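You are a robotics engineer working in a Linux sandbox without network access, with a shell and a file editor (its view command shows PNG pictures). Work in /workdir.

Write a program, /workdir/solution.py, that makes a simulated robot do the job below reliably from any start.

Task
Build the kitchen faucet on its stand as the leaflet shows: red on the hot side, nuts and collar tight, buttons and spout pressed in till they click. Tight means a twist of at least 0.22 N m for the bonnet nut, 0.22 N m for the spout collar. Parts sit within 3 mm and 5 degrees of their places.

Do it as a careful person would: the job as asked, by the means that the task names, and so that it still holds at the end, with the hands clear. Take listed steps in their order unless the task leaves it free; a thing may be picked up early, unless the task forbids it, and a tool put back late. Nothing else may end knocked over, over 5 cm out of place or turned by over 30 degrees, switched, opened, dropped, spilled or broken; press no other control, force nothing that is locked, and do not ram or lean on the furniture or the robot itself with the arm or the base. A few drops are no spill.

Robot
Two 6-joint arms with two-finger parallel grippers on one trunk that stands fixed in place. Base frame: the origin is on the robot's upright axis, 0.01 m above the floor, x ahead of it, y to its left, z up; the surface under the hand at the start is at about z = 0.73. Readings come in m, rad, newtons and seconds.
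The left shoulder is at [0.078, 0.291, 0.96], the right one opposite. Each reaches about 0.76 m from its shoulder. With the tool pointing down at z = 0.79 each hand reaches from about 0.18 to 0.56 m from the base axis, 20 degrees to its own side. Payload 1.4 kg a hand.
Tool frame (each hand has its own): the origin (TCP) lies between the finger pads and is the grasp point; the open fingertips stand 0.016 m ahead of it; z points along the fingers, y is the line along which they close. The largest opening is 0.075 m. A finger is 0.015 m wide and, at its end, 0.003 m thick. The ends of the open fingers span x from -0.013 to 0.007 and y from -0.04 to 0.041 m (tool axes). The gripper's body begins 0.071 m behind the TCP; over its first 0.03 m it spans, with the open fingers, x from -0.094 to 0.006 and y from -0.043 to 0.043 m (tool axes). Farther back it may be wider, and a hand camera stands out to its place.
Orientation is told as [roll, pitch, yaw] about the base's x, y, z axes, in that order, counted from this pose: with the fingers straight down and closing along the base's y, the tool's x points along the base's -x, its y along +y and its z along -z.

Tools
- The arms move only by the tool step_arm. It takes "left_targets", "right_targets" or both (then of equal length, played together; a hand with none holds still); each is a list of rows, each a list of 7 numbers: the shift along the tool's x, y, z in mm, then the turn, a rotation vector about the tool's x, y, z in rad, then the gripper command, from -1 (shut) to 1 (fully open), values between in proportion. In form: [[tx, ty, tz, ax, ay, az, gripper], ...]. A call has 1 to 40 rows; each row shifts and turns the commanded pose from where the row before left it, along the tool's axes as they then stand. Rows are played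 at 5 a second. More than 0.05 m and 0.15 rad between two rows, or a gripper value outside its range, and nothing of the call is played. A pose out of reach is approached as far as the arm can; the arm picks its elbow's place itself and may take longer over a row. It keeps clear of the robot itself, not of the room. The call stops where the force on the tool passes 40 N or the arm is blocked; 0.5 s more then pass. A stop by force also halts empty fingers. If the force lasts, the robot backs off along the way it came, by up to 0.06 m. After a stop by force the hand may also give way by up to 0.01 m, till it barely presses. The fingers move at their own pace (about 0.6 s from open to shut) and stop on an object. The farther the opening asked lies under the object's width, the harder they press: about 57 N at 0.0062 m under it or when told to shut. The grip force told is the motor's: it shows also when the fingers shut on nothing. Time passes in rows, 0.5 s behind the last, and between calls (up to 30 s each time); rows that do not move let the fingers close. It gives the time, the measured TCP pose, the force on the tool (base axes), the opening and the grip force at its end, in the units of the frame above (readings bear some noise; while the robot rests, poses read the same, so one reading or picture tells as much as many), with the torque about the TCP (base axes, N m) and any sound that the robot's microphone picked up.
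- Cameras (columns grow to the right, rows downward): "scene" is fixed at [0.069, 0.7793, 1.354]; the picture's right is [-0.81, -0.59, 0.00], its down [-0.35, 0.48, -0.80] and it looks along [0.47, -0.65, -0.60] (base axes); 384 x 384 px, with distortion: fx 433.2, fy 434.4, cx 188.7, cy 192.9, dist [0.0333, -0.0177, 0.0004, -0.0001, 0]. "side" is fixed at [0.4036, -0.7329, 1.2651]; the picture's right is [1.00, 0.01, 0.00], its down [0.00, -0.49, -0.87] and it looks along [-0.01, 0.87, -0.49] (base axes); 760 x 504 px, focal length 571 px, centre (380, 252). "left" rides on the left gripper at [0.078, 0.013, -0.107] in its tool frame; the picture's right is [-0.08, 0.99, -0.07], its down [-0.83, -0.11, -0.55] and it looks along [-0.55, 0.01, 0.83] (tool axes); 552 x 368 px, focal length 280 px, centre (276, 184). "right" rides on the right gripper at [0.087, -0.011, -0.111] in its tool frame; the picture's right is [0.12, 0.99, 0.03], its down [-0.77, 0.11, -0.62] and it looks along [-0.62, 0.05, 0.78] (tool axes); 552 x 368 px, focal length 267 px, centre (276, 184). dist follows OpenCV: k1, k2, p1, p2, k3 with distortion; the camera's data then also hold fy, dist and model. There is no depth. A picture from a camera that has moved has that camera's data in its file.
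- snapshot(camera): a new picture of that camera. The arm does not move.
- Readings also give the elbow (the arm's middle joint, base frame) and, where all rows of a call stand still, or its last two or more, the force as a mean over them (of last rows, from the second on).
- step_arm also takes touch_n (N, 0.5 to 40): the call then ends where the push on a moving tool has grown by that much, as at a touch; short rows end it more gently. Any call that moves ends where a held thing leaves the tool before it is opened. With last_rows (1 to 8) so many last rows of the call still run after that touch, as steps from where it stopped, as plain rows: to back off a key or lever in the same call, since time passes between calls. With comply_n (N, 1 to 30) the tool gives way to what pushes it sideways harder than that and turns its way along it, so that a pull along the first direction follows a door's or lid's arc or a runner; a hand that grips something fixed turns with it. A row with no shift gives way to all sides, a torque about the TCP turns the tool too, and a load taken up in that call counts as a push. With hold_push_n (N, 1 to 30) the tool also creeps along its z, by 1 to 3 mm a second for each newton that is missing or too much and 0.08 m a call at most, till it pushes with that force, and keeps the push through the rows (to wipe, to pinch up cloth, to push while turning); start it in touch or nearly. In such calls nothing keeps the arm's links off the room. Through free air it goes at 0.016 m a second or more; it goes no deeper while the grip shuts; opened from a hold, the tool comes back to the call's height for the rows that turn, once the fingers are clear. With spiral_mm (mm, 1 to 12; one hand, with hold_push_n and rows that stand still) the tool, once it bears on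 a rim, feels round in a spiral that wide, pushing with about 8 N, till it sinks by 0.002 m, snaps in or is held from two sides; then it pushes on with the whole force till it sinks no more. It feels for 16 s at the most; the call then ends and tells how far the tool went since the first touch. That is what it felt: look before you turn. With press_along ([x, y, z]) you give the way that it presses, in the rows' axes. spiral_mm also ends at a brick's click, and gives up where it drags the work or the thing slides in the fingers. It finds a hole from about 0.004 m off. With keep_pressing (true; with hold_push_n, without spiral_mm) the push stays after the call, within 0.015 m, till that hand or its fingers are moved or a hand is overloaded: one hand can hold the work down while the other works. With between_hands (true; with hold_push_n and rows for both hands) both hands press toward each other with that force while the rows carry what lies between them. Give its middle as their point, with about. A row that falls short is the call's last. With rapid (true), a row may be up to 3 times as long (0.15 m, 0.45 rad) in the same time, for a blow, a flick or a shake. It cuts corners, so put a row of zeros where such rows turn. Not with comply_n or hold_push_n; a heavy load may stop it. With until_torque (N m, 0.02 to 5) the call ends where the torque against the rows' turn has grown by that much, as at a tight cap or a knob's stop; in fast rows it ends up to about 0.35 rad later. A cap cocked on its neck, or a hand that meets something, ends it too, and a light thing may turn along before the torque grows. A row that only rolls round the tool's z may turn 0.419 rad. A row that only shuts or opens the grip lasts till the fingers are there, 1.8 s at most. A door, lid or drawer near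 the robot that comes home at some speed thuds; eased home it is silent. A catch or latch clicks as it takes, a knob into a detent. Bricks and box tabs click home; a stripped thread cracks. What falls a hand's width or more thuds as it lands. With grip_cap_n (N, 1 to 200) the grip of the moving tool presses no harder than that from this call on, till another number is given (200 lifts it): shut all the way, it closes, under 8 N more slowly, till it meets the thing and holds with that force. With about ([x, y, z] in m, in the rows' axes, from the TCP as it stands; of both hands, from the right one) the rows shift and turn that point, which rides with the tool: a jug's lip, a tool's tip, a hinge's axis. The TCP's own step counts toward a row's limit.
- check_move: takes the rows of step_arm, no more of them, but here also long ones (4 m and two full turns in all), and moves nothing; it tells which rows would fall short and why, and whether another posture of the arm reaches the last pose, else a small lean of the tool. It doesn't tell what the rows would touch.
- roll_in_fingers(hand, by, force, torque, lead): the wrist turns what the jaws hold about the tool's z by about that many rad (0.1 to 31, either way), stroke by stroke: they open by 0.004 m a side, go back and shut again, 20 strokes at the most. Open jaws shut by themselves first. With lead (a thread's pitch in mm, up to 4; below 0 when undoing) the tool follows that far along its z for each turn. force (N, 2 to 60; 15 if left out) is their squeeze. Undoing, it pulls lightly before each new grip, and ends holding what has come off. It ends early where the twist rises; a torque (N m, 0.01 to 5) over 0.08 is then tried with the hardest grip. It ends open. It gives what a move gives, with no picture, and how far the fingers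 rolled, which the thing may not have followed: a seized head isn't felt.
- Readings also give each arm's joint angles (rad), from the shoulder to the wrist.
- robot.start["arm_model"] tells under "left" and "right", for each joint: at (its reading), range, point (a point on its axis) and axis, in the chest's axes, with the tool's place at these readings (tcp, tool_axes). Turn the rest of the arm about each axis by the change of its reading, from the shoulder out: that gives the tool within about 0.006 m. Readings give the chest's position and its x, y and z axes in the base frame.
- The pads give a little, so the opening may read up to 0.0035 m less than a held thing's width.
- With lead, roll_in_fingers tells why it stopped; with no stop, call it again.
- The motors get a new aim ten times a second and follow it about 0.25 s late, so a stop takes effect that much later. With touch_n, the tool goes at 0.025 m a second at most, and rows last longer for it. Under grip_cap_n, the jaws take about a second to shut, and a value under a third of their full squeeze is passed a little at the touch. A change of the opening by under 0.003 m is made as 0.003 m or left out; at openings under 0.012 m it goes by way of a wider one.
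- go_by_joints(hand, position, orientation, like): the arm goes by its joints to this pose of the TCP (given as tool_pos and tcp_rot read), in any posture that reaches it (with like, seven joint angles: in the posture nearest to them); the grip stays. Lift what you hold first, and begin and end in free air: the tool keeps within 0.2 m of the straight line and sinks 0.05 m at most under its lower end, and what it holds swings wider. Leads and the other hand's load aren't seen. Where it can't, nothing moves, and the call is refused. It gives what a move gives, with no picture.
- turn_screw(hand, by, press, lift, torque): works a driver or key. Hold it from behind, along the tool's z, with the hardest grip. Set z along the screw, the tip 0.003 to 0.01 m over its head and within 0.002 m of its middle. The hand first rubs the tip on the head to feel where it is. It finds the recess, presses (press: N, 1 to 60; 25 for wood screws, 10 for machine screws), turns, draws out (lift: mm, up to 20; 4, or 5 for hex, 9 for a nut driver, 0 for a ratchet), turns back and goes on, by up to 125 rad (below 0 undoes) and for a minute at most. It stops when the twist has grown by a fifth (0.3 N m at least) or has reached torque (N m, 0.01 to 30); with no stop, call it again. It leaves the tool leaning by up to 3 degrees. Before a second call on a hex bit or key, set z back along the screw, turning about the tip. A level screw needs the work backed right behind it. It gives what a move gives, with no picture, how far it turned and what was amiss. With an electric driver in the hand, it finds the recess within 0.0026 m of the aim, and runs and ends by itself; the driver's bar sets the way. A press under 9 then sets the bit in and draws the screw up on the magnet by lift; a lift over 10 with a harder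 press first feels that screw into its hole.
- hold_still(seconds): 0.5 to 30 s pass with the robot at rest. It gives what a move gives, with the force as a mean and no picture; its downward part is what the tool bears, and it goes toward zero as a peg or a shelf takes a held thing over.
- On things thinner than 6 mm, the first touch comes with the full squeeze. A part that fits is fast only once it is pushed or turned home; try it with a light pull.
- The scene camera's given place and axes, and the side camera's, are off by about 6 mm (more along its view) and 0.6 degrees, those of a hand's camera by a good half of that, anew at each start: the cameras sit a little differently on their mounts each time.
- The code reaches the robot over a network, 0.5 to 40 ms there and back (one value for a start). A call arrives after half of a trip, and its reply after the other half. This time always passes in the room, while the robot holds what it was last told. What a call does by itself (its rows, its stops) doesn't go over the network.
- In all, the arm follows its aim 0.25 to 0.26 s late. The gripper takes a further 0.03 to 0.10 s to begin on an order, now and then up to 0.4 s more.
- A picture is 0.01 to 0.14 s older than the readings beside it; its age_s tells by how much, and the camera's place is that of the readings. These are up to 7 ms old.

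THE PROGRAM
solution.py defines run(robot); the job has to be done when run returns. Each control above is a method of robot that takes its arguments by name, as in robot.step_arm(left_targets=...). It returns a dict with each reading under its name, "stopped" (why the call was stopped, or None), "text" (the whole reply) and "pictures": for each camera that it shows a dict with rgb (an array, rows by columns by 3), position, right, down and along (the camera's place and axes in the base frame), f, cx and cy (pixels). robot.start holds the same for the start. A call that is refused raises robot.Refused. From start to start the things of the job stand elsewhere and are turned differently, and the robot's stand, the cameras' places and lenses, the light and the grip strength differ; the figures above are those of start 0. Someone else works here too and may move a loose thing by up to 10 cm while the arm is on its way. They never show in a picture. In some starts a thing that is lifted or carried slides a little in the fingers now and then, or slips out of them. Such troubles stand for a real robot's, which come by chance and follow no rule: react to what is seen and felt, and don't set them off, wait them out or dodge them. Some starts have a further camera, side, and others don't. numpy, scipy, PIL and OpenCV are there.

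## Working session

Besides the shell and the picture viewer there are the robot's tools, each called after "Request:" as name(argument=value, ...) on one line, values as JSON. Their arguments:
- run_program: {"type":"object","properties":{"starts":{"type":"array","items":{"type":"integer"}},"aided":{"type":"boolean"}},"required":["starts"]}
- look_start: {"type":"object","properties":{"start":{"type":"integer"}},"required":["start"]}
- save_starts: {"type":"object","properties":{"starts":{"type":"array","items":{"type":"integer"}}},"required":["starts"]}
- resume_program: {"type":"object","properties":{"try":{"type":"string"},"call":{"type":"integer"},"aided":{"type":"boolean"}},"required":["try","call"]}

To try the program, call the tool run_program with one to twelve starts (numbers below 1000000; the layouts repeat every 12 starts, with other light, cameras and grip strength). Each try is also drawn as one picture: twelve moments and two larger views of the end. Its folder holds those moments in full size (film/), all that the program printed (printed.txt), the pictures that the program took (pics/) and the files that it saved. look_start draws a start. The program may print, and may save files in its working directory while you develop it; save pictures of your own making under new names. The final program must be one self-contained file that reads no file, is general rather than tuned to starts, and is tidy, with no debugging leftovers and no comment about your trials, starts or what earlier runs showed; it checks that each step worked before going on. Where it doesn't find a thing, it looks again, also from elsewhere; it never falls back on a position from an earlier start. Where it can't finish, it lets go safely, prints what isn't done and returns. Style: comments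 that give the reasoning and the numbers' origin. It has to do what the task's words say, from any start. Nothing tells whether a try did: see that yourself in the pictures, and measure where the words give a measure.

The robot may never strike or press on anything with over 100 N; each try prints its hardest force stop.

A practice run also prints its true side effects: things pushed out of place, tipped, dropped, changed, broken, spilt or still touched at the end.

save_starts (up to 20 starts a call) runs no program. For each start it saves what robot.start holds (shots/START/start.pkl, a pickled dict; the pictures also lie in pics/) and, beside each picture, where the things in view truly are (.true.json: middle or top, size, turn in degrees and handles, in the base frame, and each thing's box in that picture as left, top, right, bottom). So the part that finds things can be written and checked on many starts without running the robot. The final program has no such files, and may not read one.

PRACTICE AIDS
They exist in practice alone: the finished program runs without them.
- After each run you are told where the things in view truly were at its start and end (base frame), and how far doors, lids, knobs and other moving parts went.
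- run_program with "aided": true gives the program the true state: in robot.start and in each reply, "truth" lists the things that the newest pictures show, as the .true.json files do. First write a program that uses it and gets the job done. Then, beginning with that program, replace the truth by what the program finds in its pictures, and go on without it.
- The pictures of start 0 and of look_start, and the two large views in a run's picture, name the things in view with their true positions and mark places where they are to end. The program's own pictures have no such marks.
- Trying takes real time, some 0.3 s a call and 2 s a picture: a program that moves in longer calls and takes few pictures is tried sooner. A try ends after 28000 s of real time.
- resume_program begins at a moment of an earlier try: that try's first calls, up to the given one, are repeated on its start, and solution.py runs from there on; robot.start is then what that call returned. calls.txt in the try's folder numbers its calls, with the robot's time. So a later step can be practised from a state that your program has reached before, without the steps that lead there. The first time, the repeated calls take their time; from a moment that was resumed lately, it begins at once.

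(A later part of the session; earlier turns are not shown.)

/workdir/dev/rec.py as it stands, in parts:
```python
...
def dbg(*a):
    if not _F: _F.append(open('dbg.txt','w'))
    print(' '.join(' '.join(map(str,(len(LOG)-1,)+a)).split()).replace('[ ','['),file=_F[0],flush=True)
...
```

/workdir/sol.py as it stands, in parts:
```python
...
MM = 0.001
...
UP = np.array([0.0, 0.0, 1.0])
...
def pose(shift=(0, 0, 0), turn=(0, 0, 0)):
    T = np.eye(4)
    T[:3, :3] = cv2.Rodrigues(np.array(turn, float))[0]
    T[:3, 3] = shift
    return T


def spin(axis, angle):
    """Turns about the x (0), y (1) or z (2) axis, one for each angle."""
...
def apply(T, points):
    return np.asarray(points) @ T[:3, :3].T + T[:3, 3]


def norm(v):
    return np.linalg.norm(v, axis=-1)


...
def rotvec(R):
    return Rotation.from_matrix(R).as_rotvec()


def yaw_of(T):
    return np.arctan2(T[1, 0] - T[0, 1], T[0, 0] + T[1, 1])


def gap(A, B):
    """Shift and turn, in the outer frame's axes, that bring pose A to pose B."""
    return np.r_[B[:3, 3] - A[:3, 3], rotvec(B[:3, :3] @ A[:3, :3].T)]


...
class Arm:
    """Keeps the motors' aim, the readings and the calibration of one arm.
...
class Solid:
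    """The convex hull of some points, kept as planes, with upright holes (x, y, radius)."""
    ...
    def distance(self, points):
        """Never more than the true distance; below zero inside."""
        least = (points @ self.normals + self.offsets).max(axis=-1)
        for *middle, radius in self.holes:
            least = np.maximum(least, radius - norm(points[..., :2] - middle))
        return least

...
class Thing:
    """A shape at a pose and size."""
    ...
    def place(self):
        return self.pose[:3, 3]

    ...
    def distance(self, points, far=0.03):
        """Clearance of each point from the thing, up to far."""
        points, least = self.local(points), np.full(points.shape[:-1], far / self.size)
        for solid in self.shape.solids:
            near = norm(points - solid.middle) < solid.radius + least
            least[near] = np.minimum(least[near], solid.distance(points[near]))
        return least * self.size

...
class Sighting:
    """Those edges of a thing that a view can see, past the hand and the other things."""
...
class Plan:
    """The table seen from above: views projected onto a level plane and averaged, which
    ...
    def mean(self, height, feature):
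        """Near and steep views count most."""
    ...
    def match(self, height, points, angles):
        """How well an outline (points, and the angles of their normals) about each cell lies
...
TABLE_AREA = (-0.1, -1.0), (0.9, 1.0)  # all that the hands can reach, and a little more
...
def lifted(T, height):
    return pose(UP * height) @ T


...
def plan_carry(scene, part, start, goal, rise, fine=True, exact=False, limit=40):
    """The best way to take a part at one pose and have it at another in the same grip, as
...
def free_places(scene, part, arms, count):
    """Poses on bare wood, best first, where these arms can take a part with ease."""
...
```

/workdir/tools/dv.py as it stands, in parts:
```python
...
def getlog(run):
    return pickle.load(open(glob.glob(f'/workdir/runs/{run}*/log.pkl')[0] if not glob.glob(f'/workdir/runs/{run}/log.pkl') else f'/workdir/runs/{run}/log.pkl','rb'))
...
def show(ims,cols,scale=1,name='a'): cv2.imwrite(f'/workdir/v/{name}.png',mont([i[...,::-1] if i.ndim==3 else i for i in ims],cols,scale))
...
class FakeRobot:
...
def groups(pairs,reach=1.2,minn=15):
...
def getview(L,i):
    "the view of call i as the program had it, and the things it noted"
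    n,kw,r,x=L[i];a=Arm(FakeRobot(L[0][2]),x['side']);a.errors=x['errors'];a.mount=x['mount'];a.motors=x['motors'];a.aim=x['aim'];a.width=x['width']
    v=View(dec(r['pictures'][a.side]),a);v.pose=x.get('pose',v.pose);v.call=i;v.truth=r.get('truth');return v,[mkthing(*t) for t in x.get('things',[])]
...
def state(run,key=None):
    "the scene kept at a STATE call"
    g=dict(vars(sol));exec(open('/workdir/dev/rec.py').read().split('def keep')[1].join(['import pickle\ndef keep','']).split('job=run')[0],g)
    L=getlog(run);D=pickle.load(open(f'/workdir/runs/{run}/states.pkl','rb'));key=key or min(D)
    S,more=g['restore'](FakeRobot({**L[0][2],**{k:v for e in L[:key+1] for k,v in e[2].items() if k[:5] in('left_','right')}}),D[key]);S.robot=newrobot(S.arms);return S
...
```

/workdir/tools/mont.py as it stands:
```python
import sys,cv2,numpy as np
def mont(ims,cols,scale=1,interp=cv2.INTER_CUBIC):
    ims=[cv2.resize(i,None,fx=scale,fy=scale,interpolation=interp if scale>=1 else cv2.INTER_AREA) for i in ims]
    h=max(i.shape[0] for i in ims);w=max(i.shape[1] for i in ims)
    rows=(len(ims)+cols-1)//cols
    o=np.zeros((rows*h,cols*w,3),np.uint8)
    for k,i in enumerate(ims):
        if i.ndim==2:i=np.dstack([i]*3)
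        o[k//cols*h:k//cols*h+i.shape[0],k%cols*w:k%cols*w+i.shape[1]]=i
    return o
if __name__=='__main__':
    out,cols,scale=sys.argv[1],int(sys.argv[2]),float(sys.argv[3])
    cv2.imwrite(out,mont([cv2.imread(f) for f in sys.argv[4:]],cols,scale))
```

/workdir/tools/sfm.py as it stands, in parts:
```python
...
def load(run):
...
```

View /workdir/v/a.png

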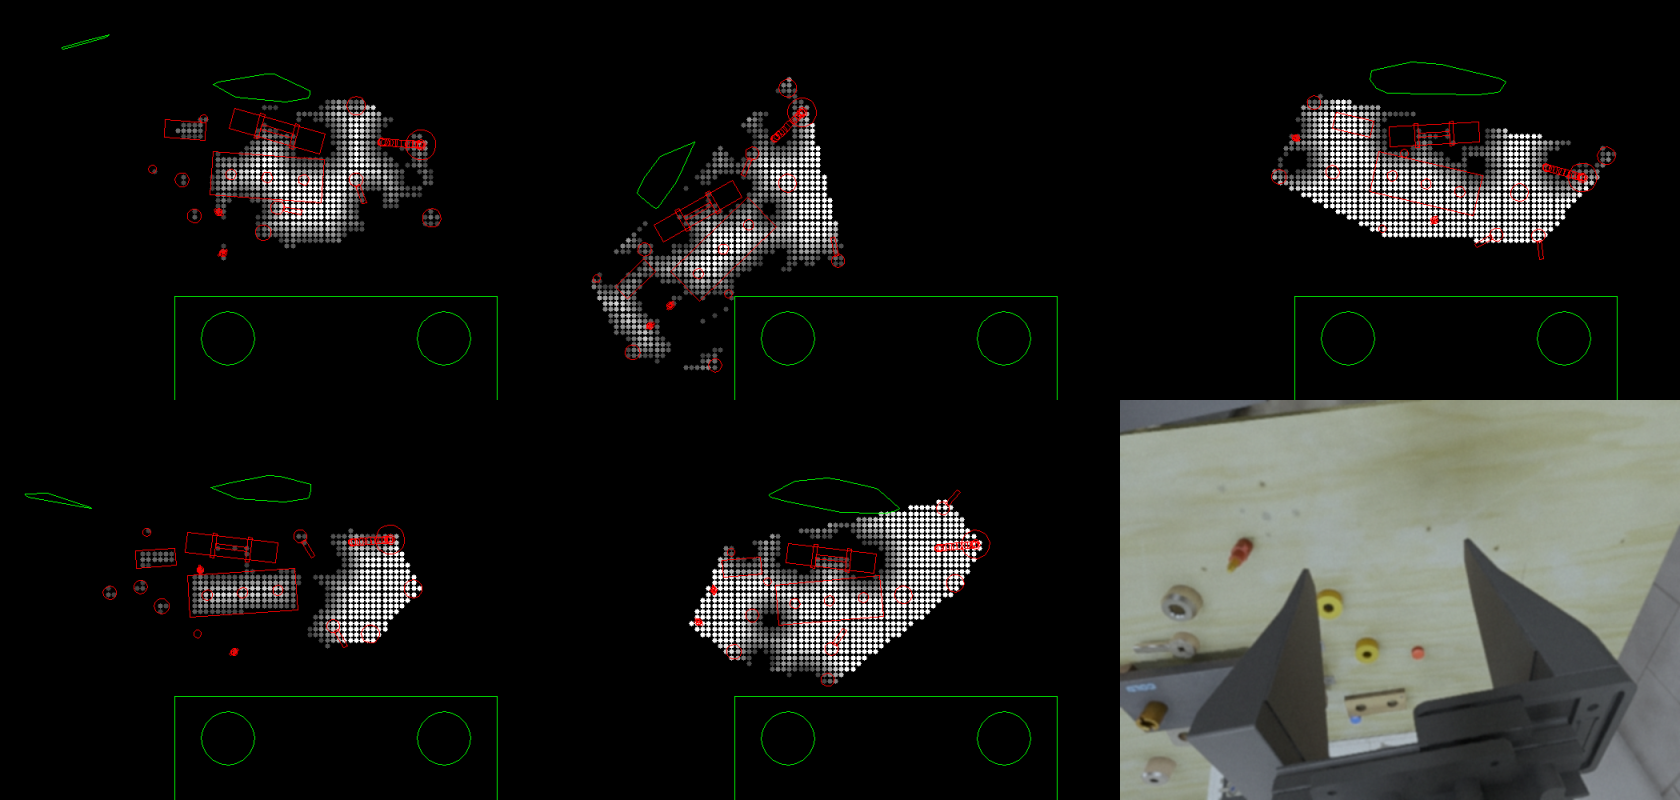

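```bash
cd /workdir && cat > /tmp/a.py <<'E'
from dv import *
import json,os
names=Counter()
for d in sorted(os.listdir('shots'),key=lambda d:(int(d)%12,int(d))):
    T={}
    for f in glob.glob(f'shots/{d}/pics/*.true.json')+glob.glob(f'shots/{d}/*.true.json'):
        j=json.load(open(f))
        for t in (j if isinstance(j,list) else j.get('things')):T[(t['name'],*np.round(t['centre'][:2],2))]=t
    names.update(k[0] for k in T)
    P=[t['centre'] for t in T.values() if t['name'].split()[-1] not in('leaflet','carton')]
    H=Solid([np.array(p)+s*UP for p in P for s in(-1,1)]);o=[]
    for t in T.values():
        if t['name'].split()[-1] in('carton',):
            c=apply(pose(t['centre'],UP*np.radians(t['yaw'])),np.array(list(product(np.linspace(-.5,.5,5),repeat=3)))*t['size']);o.append((np.round(t['centre'],2).tolist(),t['size'],round(H.distance(c).min()*1000)))
    print(int(d)%12,d,o,end=' | ')
print(names)
E
./py /tmp/a.py
```

```text
0 0 [] | 0 12 [] | 0 24 [] | 1 1 [] | 1 13 [] | 1 25 [] | 2 2 [] | 2 14 [] | 3 3 [] | 3 15 [] | 3 27 [] | 4 4 [] | 4 16 [] | 5 5 [] | 5 17 [] | 6 6 [] | 6 18 [] | 7 7 [] | 7 19 [] | 8 8 [] | 8 20 [] | 8 32 [] | 8 44 [] | 8 56 [] | 9 9 [] | 9 21 [] | 10 10 [] | 10 22 [] | 10 34 [] | 11 11 [] | 11 23 [] | 11 35 [] | Counter({'trim bell': 64, 'faucet lever': 64, 'bonnet nut': 62, 'deck plate': 32, 'hot cartridge': 32, 'cold cartridge': 32, 'hot button': 32, 'cold button': 32, 'spout collar': 32, 'gooseneck spout': 32, 'leaflet': 1})
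```

```bash
cd /workdir && cat > /tmp/a.py <<'E'
from dv import *
sol.dbg=lambda*a:0
ims=[]
for f in sorted(glob.glob('/tmp/d_*.pkl'),key=lambda f:int(f.split('start')[1][:-4])%12):
    S,T=pickle.load(open(f,'rb'))
    plan=Plan(S.views,*TABLE_AREA,S.things,cell=4*MM);t,w=plan.mean(S.table,lambda t:t);t=t*((w+.05)/(w+1e-6))[...,None]
    im=np.clip(np.exp(t)-60,0,255).astype(np.uint8).copy()
    H=cv2.convexHull(np.array([((x.place[:2]-plan.low)/plan.cell)[::-1] for x in S.things]).astype(np.int32));cv2.polylines(im,[H],True,(255,0,0))
    im=np.ascontiguousarray(im[::-1,::-1][:,:420]);cv2.putText(im,f[7:-4],(5,15),0,.5,(255,255,0));ims.append(im)
show(ims,4,1)
E
timeout 570 ./py /tmp/a.py
```

```text
(no output)
```

View /workdir/v/a.png

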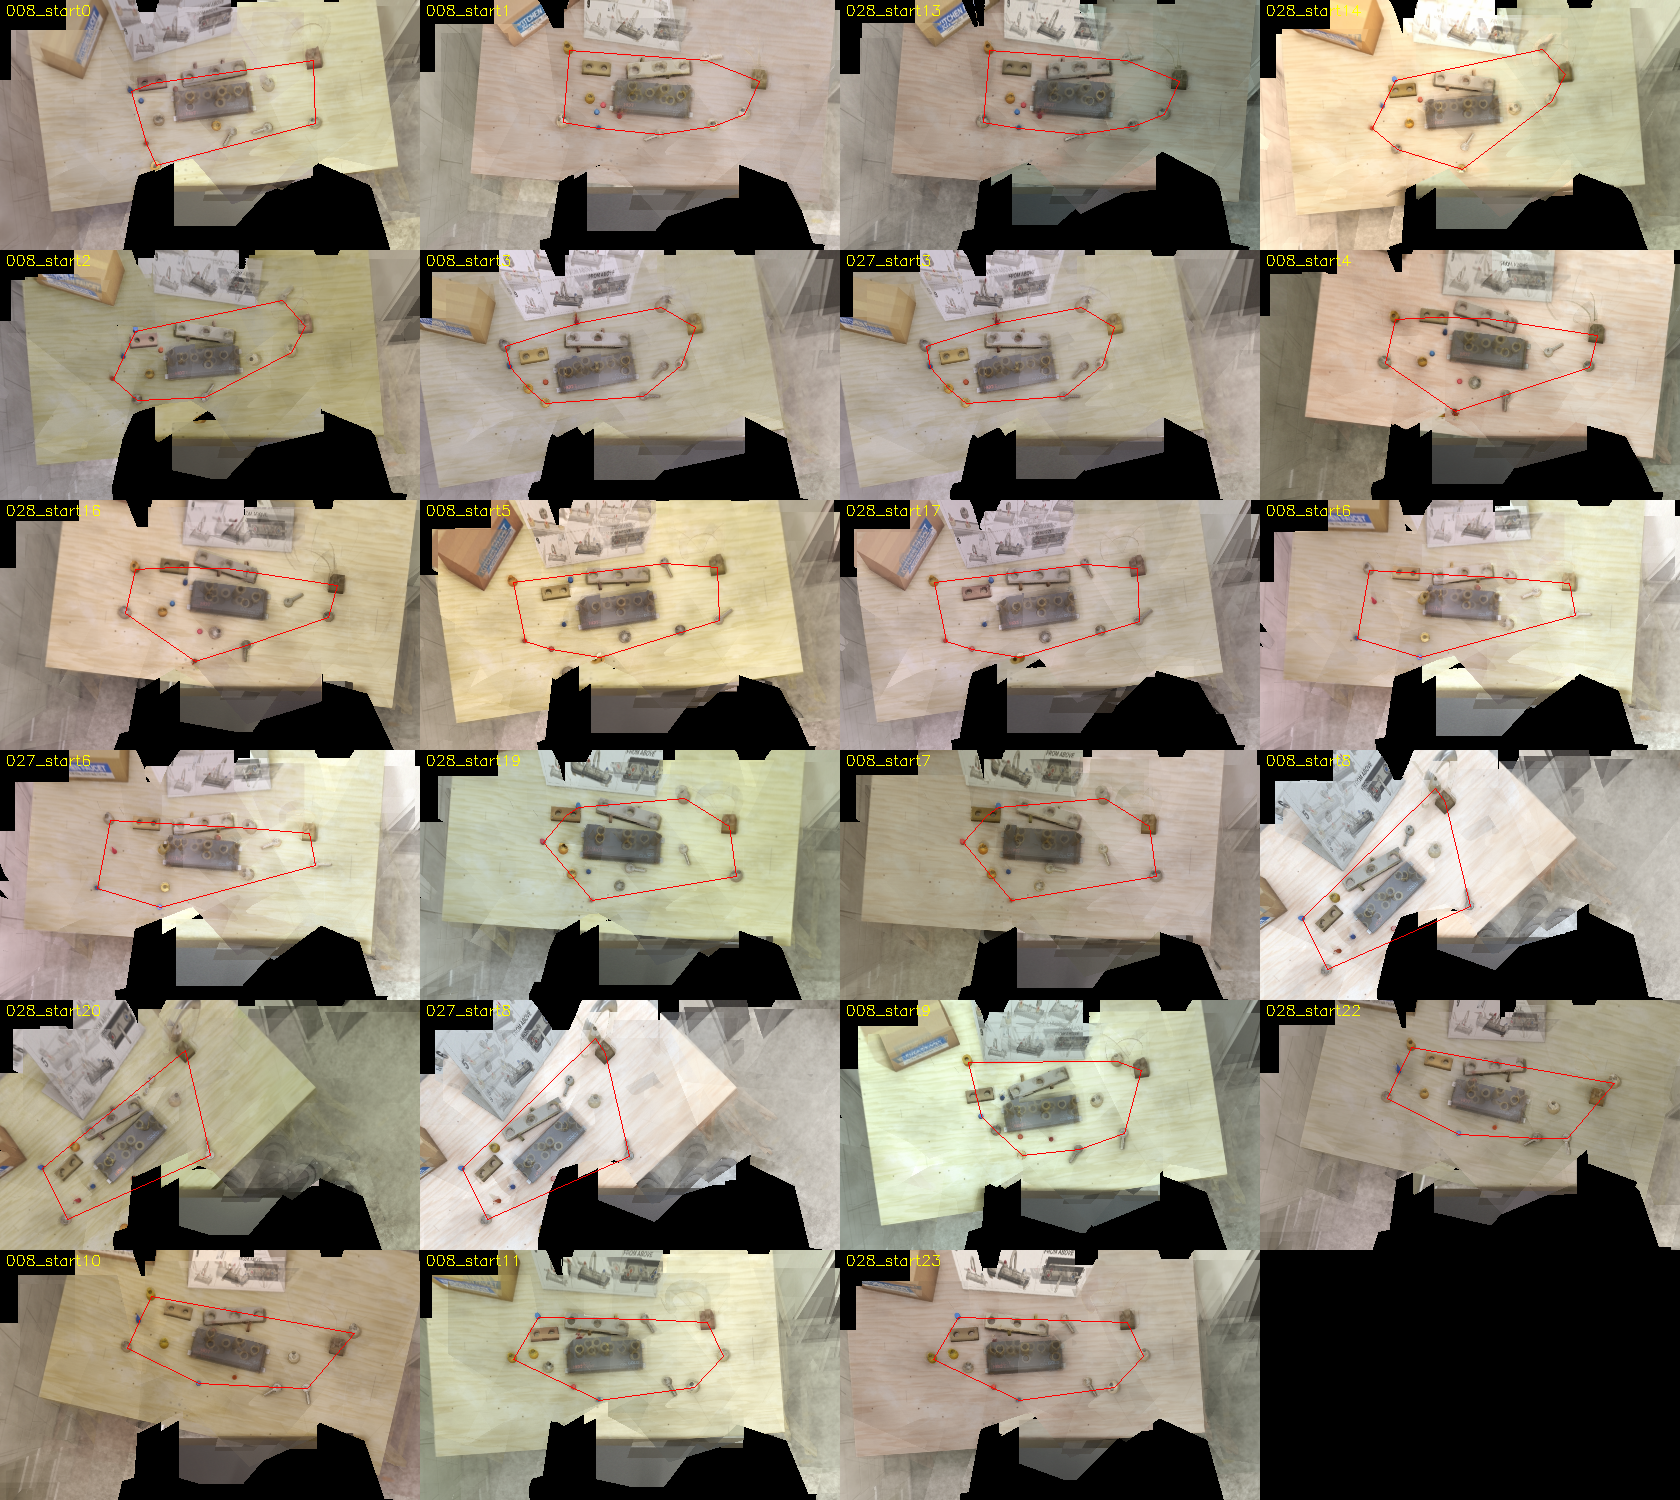

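```bash
cd /workdir && awk '$1>=845' runs/033_start44/dbg.txt | grep -v " feel " | cut -c1-130 | head -30; cat > /tmp/b.py <<'E'
from dv import *
S=state('033_start44',845)
L=getlog('033_start44')
sp=[t for t in S.things if t.kind=='spout'][0];p=[t for t in S.things if t.kind=='bell'][0];P0=sp.pose
print(sp.place*1000,np.degrees(yaw_of(P0)),p.place*1000,[t.place*1000 for t in S.things if t.kind=='block'])
for i in range(845,880):
    for t in L[i][3].get('things',[]):print(i,t[0],t[1][:3,3]*1000,np.degrees(yaw_of(t[1])))
for turn in (0,25,35,45,55,70,-25,-45,-70):
    sp.pose=P0@spin(2,np.radians(turn))
    c,a,g=plan_carry(S,p,p.pose,None,0,False,limit=100)
    print(turn,round(c,1),g and round(np.degrees(g.tilt)),[ (pl[:2,3]*1000,round(plan_carry(S,p,p.pose,pl,.03,False)[0],1)) for pl in free_places(S,p,[S.arms[0]]*2,3)])
E
./py /tmp/b.py
```

```text
845 SIDE 0.55 [-0.3 -0.4 0.4 10.5 -13.2 259.9] ('T', 243, 548, 52, 154.0, 0)
845 STATE {'n': 7, 'hot': 1}
845 None
845 PART bell inf None
845 MAKE WAY 10.7 left 45 45.0
845 travel left ((0, 0), (0, 8), (8, 8)) 0 [30. 30.]
847 loose spout 0.48 [-4.6 -0.1 1.5 18.9 -1.8 5. ]
855 loose spout 0.48 [-2.4 1.7 2.1 0.3 13.6 -3.8]
855 pick miss [0.3 0.8 2.2 -11.4 17. -10.5]
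861 loose spout 0.48 [-0.6 2.7 -0. 1.5 1.5 2.9]
861 pick miss [2. 2.5 3. -3.4 17.8 -9.2]
867 loose spout 0.48 [-1. 0.3 -0.7 5.3 8.7 -1.1]
867 pick miss [0.7 0. 0.6 5.1 36.7 -12.4]
873 loose spout 0.49 [-0.7 -0.1 -0.3 0.4 3.8 -1.3]
873 pick miss [0.6 0. 0.5 6.2 40.3 -15.4]
874 width 0.0188 0.01853760799258252
878 PART bell inf None
878 TROUBLE no hand can take the bell where it is
881 PART bell inf None
881 TROUBLE no hand can take the bell where it is
884 PART bell inf None
884 TROUBLE no hand can take the bell where it is
887 PART bell inf None
887 TROUBLE no hand can take the bell where it is
890 travel left ((0, 0), (0, 8), (8, 8)) 0 [30. 30.]
891 travel right ((0, 0), (0, 8), (8, 8)) 0 [78.2 79.4]
892 real s 1346
[687.8 260.6 751.2] -46.12087062262701 [755.3 300.9 753.1] [array([687.8, 260.6, 751.2])]
845 bell [239.5 548.3 803.2] 59.19478740992227
845 stand [307.6 479.1 751.2] 44.300743075828464
847 spout [683.2 260.5 752.7] -45.83511619737612
855 spout [680.8 262.2 754.8] -46.058176426537266
861 spout [680.3 265.  754.8] -45.8942001460402
867 spout [679.2 265.2 754.1] -45.95928915908445
873 spout [678.5 265.2 753.8] -46.037890841223195
0 inf None [(array([460. , 263.9]), inf), (array([444.1, 200. ]), inf), (array([507.8, 215.9]), inf)]
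25 inf None [(array([460. , 263.9]), inf), (array([444.1, 200. ]), inf), (array([507.8, 200. ]), inf)]
35 inf None [(array([460. , 263.9]), inf), (array([444.1, 200. ]), inf), (array([ 60. , 695.8]), inf)]
45 inf None [(array([460. , 263.9]), inf), (array([444.1, 200. ]), inf), (array([ 60. , 695.8]), inf)]
55 inf None [(array([460. , 263.9]), inf), (array([444.1, 200. ]), inf), (array([ 60. , 695.8]), inf)]
70 inf None [(array([460. , 263.9]), inf), (array([444.1, 200. ]), inf), (array([507.8, 312. ]), inf)]
-25 inf None [(array([460. , 263.9]), inf), (array([444.1, 200. ]), inf), (array([507.8, 312. ]), inf)]
-45 inf None [(array([460. , 263.9]), inf), (array([444.1, 200. ]), inf), (array([507.8, 312. ]), inf)]
-70 inf None [(array([460. , 263.9]), inf), (array([444.1, 200. ]), inf), (array([507.8, 312. ]), inf)]
```

```bash
cd /workdir && cat > /tmp/b.py <<'E'
from dv import *
L=getlog('033_start38');a=Arm(FakeRobot(L[0][2]),'left');np.set_printoptions(precision=3)
print(a.low,a.high)
for i in range(486,495):
    n,kw,r,x=L[i];print(i,n,x.get('by'),x.get('before'),x.get('aims',[0])[-1],x.get('after'),r.get('left_width'),r.get('left_ft_torque'))
E
./py /tmp/b.py; grep -h "out of reach" runs/03[0-3]*/dbg.txt | cut -c1-220
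```

```text
[-3.019 -1.536 -1.536 -3.107 -1.536 -2.059] [ 2.583  2.059  1.484 -0.035  1.536  2.059]
486 step_arm nudge [-0.33   0.7    0.028 -0.786 -0.15   1.88 ] [-0.33   0.684  0.038 -0.796 -0.146  1.871] [-0.332  0.7    0.026 -0.787 -0.143  1.878] 0.0477 [0.01, 0.06, 0.0]
487 step_arm set_grip [-0.332  0.7    0.026 -0.787 -0.143  1.878] [-0.33   0.684  0.038 -0.796 -0.146  1.871] [-0.332  0.7    0.026 -0.784 -0.143  1.878] 0.0347 [-0.11, 0.13, -0.01]
488 step_arm tighten [-0.332  0.7    0.026 -0.784 -0.143  1.878] [-0.319  0.775 -0.04  -0.727 -0.162  1.727] [-0.323  0.742 -0.046 -0.726 -0.145  1.747] 0.0347 [0.16, -0.09, 0.1]
489 step_arm tighten [-0.323  0.742 -0.046 -0.726 -0.145  1.747] [-0.398  1.216 -0.867 -0.169 -0.071  0.61 ] [-0.375  1.161 -0.833 -0.189 -0.1    0.721] 0.0349 [0.19, 0.19, -0.46]
490 step_arm relax [-0.375  1.161 -0.833 -0.189 -0.1    0.721] [-0.375  1.161 -0.823 -0.199 -0.1    0.721] [-0.375  1.157 -0.827 -0.196 -0.101  0.726] 0.0347 [-0.06, 0.18, -0.37]
491 step_arm set_grip [-0.375  1.157 -0.827 -0.196 -0.101  0.726] [-0.375  1.161 -0.823 -0.199 -0.1    0.721] [-0.375  1.159 -0.829 -0.192 -0.1    0.724] 0.0478 [0.03, 0.0, -0.04]
492 step_arm relax [-0.375  1.159 -0.829 -0.192 -0.1    0.724] [-0.375  1.159 -0.819 -0.202 -0.1    0.724] [-0.377  1.159 -0.819 -0.203 -0.1    0.724] 0.0478 [0.0, 0.01, 0.0]
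493 step_arm set_grip [-0.377  1.159 -0.819 -0.203 -0.1    0.724] [-0.375  1.159 -0.819 -0.202 -0.1    0.724] [-0.377  1.159 -0.812 -0.211 -0.1    0.724] 0.0618 [0.01, 0.04, -0.01]
494 step_arm follow [-0.377  1.159 -0.812 -0.211 -0.1    0.724] [-0.377  1.138 -0.923 -0.091 -0.1    0.723] [-0.377  1.159 -0.918 -0.096 -0.1    0.723] 0.0618 [0.04, 0.01, -0.02]
124 >> step_arm ["left hand out of reach, approached as far as the arm can: row 2 (row 2: the arm would meet the robot's body; short by 0.012 m and 0.017 rad)"]
117 >> step_arm ["left hand out of reach, approached as far as the arm can: row 1 (row 1: the arm would meet the robot's body; short by 0.004 m and 0.017 rad)"]
264 >> step_arm ["left hand out of reach, approached as far as the arm can: row 1 (row 1: the arm would meet the robot's body; short by 0.004 m and 0.0 rad)"]
269 >> step_arm ["left hand out of reach, approached as far as the arm can: row 1 (row 1: the arm would meet the robot's body; short by 0.009 m and 0.017 rad)"]
274 >> step_arm ["left hand out of reach, approached as far as the arm can: row 4 (row 4: the arm would meet the robot's body; short by 0.007 m and 0.0 rad)"]
279 >> step_arm ["left hand out of reach, approached as far as the arm can: row 4 (row 4: the arm would meet the robot's body; short by 0.009 m and 0.0 rad)"]
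491 >> step_arm ["left hand out of reach, approached as far as the arm can: row 1 (row 1: the arm can't take that pose from this posture; short by 0.0 m and 0.052 rad)"]
```

```bash
cd /workdir && awk '$1>=258 && $1<=275' runs/033_start44/dbg.txt | cut -c1-100; cat > /tmp/b.py <<'E'
from dv import *
L=getlog('033_start44');a=Arm(FakeRobot(L[0][2]),'left');np.set_printoptions(precision=0)
print(L[258][3]['motors']*1000)
for i in range(255,275):
    n,kw,r,x=L[i]
    if 'aims' in x:print(i,x.get('by'),(x['aims'][0]-x['before'])*1000,(x['after']-x['before'])*1000)
E
./py /tmp/b.py; awk '$1>=318 && $1<=335' runs/033_start47/dbg.txt | cut -c1-100
```

```text
258 look 0.66 0.52 h 16.1 [1.4 1.2] [37 -13 0]
258 DIP 14.5 1.6 1.5 ('T', 243, 547, 71, 102.0, 2)
258 feel [1.2 0.9 -0. -0.1] [55 55 22 55 55 22]
259 feel [0.3 -0.3 0.5 -0.2] [65 57 22 55 55 22]
260 feel [1.7 0.5 0. -2.1] [65 57 22 57 55 22]
261 feel [0.9 -0.2 0.4 -2.4] [75 69 22 57 55 25]
262 feel [0.9 0.5 0.2 -0.2] [75 69 22 56 55 25]
263 feel [0.4 0.2 0.3 -0.4] [78 79 22 56 55 27]
264 feel [0.6 -0.6 0.6 0.1] [82 79 22 56 56 27]
265 feel [0.9 1. -0. -2.3] [82 87 22 57 56 27]
266 feel [0.6 0. 0.4 0.5] [97 87 22 57 51 27]
267 feel [0.8 0.5 -0.4 -2.1] [97 85 22 62 51 27]
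268 feel [-0. -0.4 0.1 -2.4] [109 90 22 62 51 27]
269 feel [1.5 0.1 -0.3 -1.4] [109 90 22 67 48 27]
270 feel [-0.1 0.2 -0.1 -9.9] [116 93 22 67 48 24]
271 feel [0.5 0.4 -0.3 -7.1] [116 93 24 67 52 24]
272 feel [-0. 1.1 0.2 -12.2] [116 94 24 67 52 23]
273 feel [-0.1 -0.4 0.1 -7.1] [127 94 24 67 55 23]
275 look 0.68 0.51 h 15.2 [-0.2 1.3] [38 -12 0]
[ 974.  602.   91. -527.  -18.   70.]
255 dip [-0. 43. -1.  2. -0.  0.] [-3. 43.  2. -7.  1.  2.]
257 dip [-0. 44. -0.  2. -0.  0.] [ 0. 21. -7. -1.  0.  0.]
259 feel [   0.   33.    4. -101.  -57.    1.] [ 0.  0.  0. -6.  0.  0.]
260 feel [ 0. 33.  4. 49.  0.  0.] [2. 0. 0. 6. 0. 0.]
261 feel [  -2.   33.    4. -108.  -73.   26.] [ 0.  0.  0. -4. -1.  0.]
262 feel [-2. 33.  4. 40.  2. -0.] [-2.  0.  0.  2.  1.  0.]
263 feel [   0.   33.    4. -104.  -83.   29.] [ 0.  0.  0. -2. -1.  0.]
264 feel [   0.   33.    4. -108.   65.   -2.] [ 0.  0.  0. -2.  3.  0.]
265 feel [  0.  33.   4.  49. -94.  31.] [ 0.  0.  0.  6. -3.  2.]
266 feel [   0.   33.    4. -131.   62.   -0.] [-2.  0.  0. -4.  5.  0.]
267 feel [  2.  33.   4.  53. -92.   1.] [ 2.  0. -2.  5. -4.  0.]
268 feel [   0.   33.    6. -144.  -92.    2.] [ 0.  0.  0. -5. -1.  0.]
269 feel [ 0. 33.  6. 59. 60. -2.] [0. 0. 0. 5. 5. 0.]
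270 feel [   0.   33.    6. -145. -111.   33.] [ 2.  0.  0. -3. -9.  5.]
271 feel [ -2.  33.   6. -21.  66. -25.] [-2.  0.  0.  2.  5.  0.]
272 feel [   0.   33.    6.  -18. -107.   27.] [ 2.  2.  0.  0. -7.  2.]
273 feel [  -2.   31.    6. -160.   72.  -28.] [-2. -2.  0. -4.  7. -2.]
274 feel [   0.   33.    6.   71. -101.    2.] [ 0.  2.  0.  5. -5.  2.]
318 look 0.67 0.56 h 12.2 [-0.5 1.4] [30 -27 0]
318 DIP 14.5 -2.3 1.5 ('T', 459, 361, 71, 9.0, 3)
318 feel [0.4 1.3 0. -0.7] [55 55 22 55 55 22]
319 feel [-1.8 -1.7 -0.1 -4. ] [53 55 22 55 40 22]
320 feel [0. 0.3 0. -1.9] [53 46 22 63 40 22]
321 feel [-3.6 2. 0. 1.1] [39 33 22 63 40 22]
322 feel [-0.9 0.2 0.2 -1.9] [39 33 28 71 49 22]
323 feel [-0.5 0.8 0.2 -1.2] [39 34 28 74 49 22]
324 feel [-1.4 -0.3 0.2 -1.3] [37 34 30 74 54 22]
325 feel [-0.5 1.1 0.2 0.3] [37 27 30 86 54 22]
326 feel [-1.4 -0.3 0.2 -1.3] [41 27 30 86 52 22]
327 feel [-0.9 0.1 0.2 -0.9] [41 27 30 101 58 22]
328 feel [-1.5 1. 0.9 0.3] [44 25 30 101 58 22]
329 feel [-0.6 0.1 0.9 5.2] [44 25 25 113 71 22]
330 feel [-0.8 1.3 0.9 4.6] [44 26 25 113 71 21]
331 feel [-0.6 -0.1 0.9 4.9] [44 26 27 113 81 21]
332 feel [-0.2 0.9 1. 6.1] [44 26 27 121 81 21]
333 feel [-1.2 0.2 0.9 6.5] [49 26 30 121 81 21]
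335 look 0.64 0.55 h 11.8 [-0.9 0.4] [22 -12 0]
```

```bash
cd /workdir && grep -l "spiral" runs/*/calls.txt dev/* 2>/dev/null | head; head -c 600 runs/033_start44/calls.txt; cat tools/bias.py; ./py tools/bias.py 033_start44 033_start46 033_start38 033_start47 033_start43
```

```text
1 0.8 s go_by_joints
2 1.5 s go_by_joints
3 5.3 s step_arm
4 8.8 s step_arm
5 8.8 s snapshot
6 13.6 s step_arm
7 13.6 s snapshot
8 19.4 s step_arm
9 19.4 s snapshot
10 23.9 s step_arm
11 24.0 s snapshot
12 29.5 s step_arm
13 29.6 s snapshot
14 33.1 s step_arm
15 33.1 s snapshot
16 36.3 s step_arm
17 36.3 s snapshot
18 41.1 s step_arm
19 41.1 s snapshot
20 46.9 s step_arm
21 46.9 s snapshot
22 51.4 s step_arm
23 51.5 s snapshot
24 57.0 s step_arm
25 57.1 s snapshot
26 60.6 s step_arm
27 60.6 s snapshot
28 63.6 s step_arm
29 63.6 s snapshot
30 68.4 s step_arm
31 68.4 s snapshot
32 74.2 s step_arfrom dv import *
import re
from collections import defaultdict
for run in sys.argv[1:]:
    L=getlog(run);D=open(f'runs/{run}/dbg.txt').read().split('\n')
    T0=[t for e in L[:66] for t in e[2].get('truth') or []]
    table=np.median([t['foot_top_z'][0] for t in T0 if t['name'].split()[-1] in('nut','bell','lever','collar','button')]);size=np.median([t['size'][0]/.2615 for t in T0 if 'plate' in t['name']])
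    R=defaultdict(list);side=defaultdict(list);n=-1
    for l in D:
        m=re.match(r"(\d+) STATE {'n': (\d+)",l)
        if m:n=int(m[2])
        m=re.match(r"(\d+) look \S+ \S+ h (\S+)",l) or re.match(r"(\d+) SIDE \S+ \[\s*\S+ \S+ (\S+)",l)
        if m:
            i=int(m[1]);k=STEPS[n][0];P=L[i][3]['things'][0][1]
            c=[t for t in L[i][2].get('truth') or [] if t['name'].endswith(k)]
            if c:
                t=min(c,key=lambda t:norm(t['centre']-P[:3,3]));h=(t['foot_top_z'][0]-table)/size*1000-HEIGHTS[k][0]
                (side if 'SIDE' in l else R)[n].append((float(m[2]),h))
    print(run,f'size {size:.3f}')
    print('   ',' | '.join(f"{STEPS[n][0][:3]} {np.median(a[:,0]-a[:,1]):+.1f} low {a[a[:,1]<a[:,1].min()+.6,0].mean():.1f}/{a[:,1].min():.1f} S "+','.join(f'{x:.1f}/{y:.1f}' for x,y in side[n]) for n in R for a in [np.array(R[n])]))
033_start44 size 0.964
    pla +1.6 low 0.7/0.5 S 1.7/0.5 | car +0.9 low 2.6/-0.3 S 2.3/-0.3,2.3/-0.3 | car +0.6 low 0.6/-0.3 S 1.5/-0.3 | nut -0.4 low 4.3/4.3 S 0.3/0.1 | nut -0.3 low 5.5/4.3 S 0.7/0.1 | col +0.9 low 4.7/4.1 S 1.2/-0.0 | bel +0.3 low -0.1/-0.0 S 0.4/-0.0
033_start46 size 0.956
    pla +4.5 low 0.3/-0.2 S 2.0/-0.2 | car -0.1 low 2.1/-0.9 S 4.2/1.2,2.1/-0.9 | car -1.6 low 0.1/-0.9 S 1.5/-0.9 | nut +0.9 low 4.5/4.8 S 0.2/-0.4 | nut +0.1 low 5.0/4.8 S 0.1/-0.4 | col +0.6 low 5.2/4.6 S 0.6/-0.7 | bel -0.5 low 1.5/-0.7 S 0.1/-0.7 | bel +0.9 low 0.0/-0.7 S 0.6/-0.7 | lev +3.5 low 3.4/-3.0 S 1.9/-5.1 | lev +3.4 low 2.7/-1.9 S 1.2/-5.1
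033_start38 size 0.945
    pla +3.3 low 0.9/-0.7 S 0.8/-0.7 | car +0.1 low -0.8/-0.4 S 1.8/-0.4 | car -0.0 low -0.7/-0.4 S 1.4/-0.4 | nut +0.7 low 5.0/4.5 S 0.3/-0.8 | nut +2.4 low 4.8/4.5 S 
033_start47 size 0.967
    pla +4.1 low 1.6/-0.7 S 0.4/-0.7 | car -1.5 low 2.5/-0.5 S 3.9/1.6,-0.1/-0.5 | car -1.2 low -1.2/-0.5 S 0.9/-0.5 | nut -0.8 low 3.8/4.0 S 0.9/-0.1 | nut +1.0 low 4.4/4.0 S 0.1/-0.1 | col +1.3 low 4.9/3.9 S 1.3/-0.3 | bel -1.9 low 1.1/-1.3 S 4.2/-0.3,0.5/-0.3 | bel +1.5 low 1.2/-0.3 S 0.4/-0.3 | lev +2.0 low 1.7/-4.0 S 2.3/-5.0,2.1/-5.0 | lev +3.2 low 1.2/-1.9 S 0.9/-5.0 | but -0.0 low -0.3/-0.6 S  | but +0.9 low 0.6/-0.6 S  | spo +1.7 low 14.5/11.1 S 2.4/-3.4
033_start43 size 0.998
    pla +2.1 low 1.7/0.1 S 1.7/0.1 | car -1.0 low 2.1/0.1 S 3.4/1.1,1.9/0.1 | car -1.5 low -1.2/0.1 S 1.2/0.1 | nut +0.7 low 4.9/4.1 S 0.4/0.1 | nut +0.4 low 3.8/4.1 S 0.1/0.1 | col +0.4 low 4.4/4.1 S 1.1/0.1 | bel +0.9 low 1.1/0.1 S 0.4/0.1 | bel -0.3 low -0.7/0.1 S 0.7/0.1
```

```bash
cd /workdir && cat > /tmp/b.py <<'E'
from dv import *
import re
run=sys.argv[1]
L=getlog(run);P=[];Q=[];last=None
for l in open(f'runs/{run}/dbg.txt'):
    m=re.match(r"(\d+) (look|SIDE|fitted)",l)
    if not m:continue
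    v,T=getview(L,int(m[1]))
    if last is not None and norm(gap(last,v.pose)*[1,1,1,.1,.1,.1])<.02:continue
    last=v.pose;st=T[1];added=L[int(m[1])][3]['things'][1][4]
    P.append(Sighting(Thing('stand',st.pose,st.size),v,[T[0]]+[Thing(k,st.pose@pose(A[:3,3]*st.size,rotvec(A[:3,:3])),st.size) for k,A in added]))
    if added:Q.append(Sighting(Thing('plate',st.pose@pose(added[0][1][:3,3]*st.size),st.size),v,[T[0],Thing('stand',lifted(st.pose,-.002),st.size)]))
print(run,len(P),st.size);groups(P,2.5);groups(Q,2.5)
E
for r in 033_start47 033_start43 033_start38; do ./py /tmp/b.py $r | grep -v "sil\|,42.0) r\|,0.0) r"; done
```

```text
033_start47 53 0.9657710493613961
  stand g0 c=(-0.0,-155.0,42.0) line n=538 m=0.54 out -0.4 up -0.3
  stand g1 c=(60.0,-0.0,42.0) line n=2734 m=0.81 out +0.1 up -0.1
  stand g2 c=(0.0,155.0,42.0) line n=903 m=0.52 out -0.2 up -0.2
  stand g3 c=(-60.0,0.0,42.0) line n=1359 m=0.70 out -0.1 up -0.0
  stand g6 c=(-0.0,-101.6,72.0) r=14.7 n=380 m=0.46 out +0.0 up +0.2
  stand g8 c=(-0.0,-101.6,72.0) r=11.4 n=242 m=0.55 out -0.0 up +0.6
  stand g11 c=(-0.0,-0.0,72.0) r=14.7 n=1790 m=0.53 out +0.3 up +0.0
  stand g13 c=(0.0,-0.0,72.0) r=10.0 n=1260 m=0.49 out -0.1 up +0.4
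  stand g16 c=(-0.0,101.6,72.0) r=14.7 n=563 m=0.45 out +0.1 up +0.4
  stand g18 c=(-0.0,101.6,72.0) r=11.4 n=349 m=0.65 out -0.1 up +0.5
  plate g0 c=(0.0,-101.6,12.0) r=15.3 n=317 m=0.42 out +0.7 up -0.2
  plate g2 c=(0.0,-0.0,12.0) r=15.3 n=568 m=0.49 out +0.1 up -0.6
  plate g4 c=(0.0,101.6,12.0) r=15.3 n=500 m=0.50 out -0.2 up -0.3
  plate g6 c=(-29.0,0.0,12.0) line n=2202 m=0.63 out +0.8 up +0.0
  plate g7 c=(0.0,-131.0,12.0) line n=444 m=0.62 out +0.2 up +0.6
  plate g8 c=(29.0,-0.0,12.0) line n=1931 m=0.73 out -0.2 up +0.3
  plate g9 c=(-0.0,131.0,12.0) line n=765 m=0.50 out +0.3 up -2.0
033_start43 35 0.9967202462050748
  stand g0 c=(-0.0,-155.0,42.0) line n=400 m=0.57 out -0.2 up -0.3
  stand g1 c=(60.0,-0.0,42.0) line n=1829 m=0.76 out +0.1 up -0.3
  stand g2 c=(0.0,155.0,42.0) line n=640 m=0.72 out -0.1 up -0.5
  stand g3 c=(-60.0,0.0,42.0) line n=1173 m=0.65 out -0.0 up +0.0
  stand g6 c=(-0.0,-101.6,72.0) r=14.7 n=325 m=0.51 out +0.1 up -0.0
  stand g8 c=(-0.0,-101.6,72.0) r=11.4 n=218 m=0.55 out -0.0 up +0.5
  stand g11 c=(-0.0,-0.0,72.0) r=14.7 n=1377 m=0.48 out +0.3 up -0.3
  stand g13 c=(0.0,-0.0,72.0) r=10.0 n=1024 m=0.46 out -0.1 up +0.6
  stand g16 c=(-0.0,101.6,72.0) r=14.7 n=486 m=0.45 out -0.0 up +0.6
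  stand g18 c=(-0.0,101.6,72.0) r=11.4 n=295 m=0.54 out -0.1 up +0.4
  plate g0 c=(0.0,-101.6,12.0) r=15.3 n=223 m=0.53 out +0.3 up +0.8
  plate g2 c=(0.0,-0.0,12.0) r=15.3 n=331 m=0.48 out +0.3 up +0.4
  plate g4 c=(0.0,101.6,12.0) r=15.3 n=336 m=0.44 out +0.7 up +0.5
  plate g6 c=(-29.0,0.0,12.0) line n=1448 m=0.74 out +0.1 up -0.4
  plate g7 c=(0.0,-131.0,12.0) line n=345 m=0.58 out +1.3 up +1.9
  plate g8 c=(29.0,-0.0,12.0) line n=1282 m=0.65 out -0.0 up +0.9
  plate g9 c=(-0.0,131.0,12.0) line n=531 m=0.48 out +0.4 up +0.8
033_start38 18 0.9397304047541595
  stand g0 c=(-0.0,-155.0,42.0) line n=364 m=0.71 out +0.1 up -0.6
  stand g1 c=(60.0,-0.0,42.0) line n=1035 m=0.83 out -0.0 up -0.0
  stand g2 c=(0.0,155.0,42.0) line n=334 m=0.77 out -0.2 up -0.9
  stand g3 c=(-60.0,0.0,42.0) line n=1182 m=0.76 out -0.1 up -0.1
  stand g6 c=(-0.0,-101.6,72.0) r=14.7 n=606 m=0.46 out +0.1 up -0.1
  stand g8 c=(-0.0,-101.6,72.0) r=11.4 n=380 m=0.49 out -0.6 up +0.3
  stand g11 c=(-0.0,-0.0,72.0) r=14.7 n=1080 m=0.51 out +0.4 up -0.1
  stand g13 c=(0.0,-0.0,72.0) r=10.0 n=756 m=0.58 out -1.3 up -0.8
  stand g16 c=(-0.0,101.6,72.0) r=14.7 n=347 m=0.50 out +0.2 up +0.0
  stand g18 c=(-0.0,101.6,72.0) r=11.4 n=211 m=0.63 out +0.1 up +0.5
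  plate g0 c=(0.0,-101.6,12.0) r=15.3 n=140 m=0.58 out -0.1 up -0.1
  plate g2 c=(0.0,-0.0,12.0) r=15.3 n=185 m=0.62 out +0.8 up +0.7
  plate g4 c=(0.0,101.6,12.0) r=15.3 n=186 m=0.51 out -0.2 up -1.1
  plate g6 c=(-29.0,0.0,12.0) line n=950 m=0.72 out +1.1 up +0.2
  plate g7 c=(0.0,-131.0,12.0) line n=223 m=0.62 out +2.5 up +1.0
  plate g8 c=(29.0,-0.0,12.0) line n=641 m=0.78 out -0.4 up +0.6
  plate g9 c=(-0.0,131.0,12.0) line n=216 m=0.86 out +0.1 up +0.0
```

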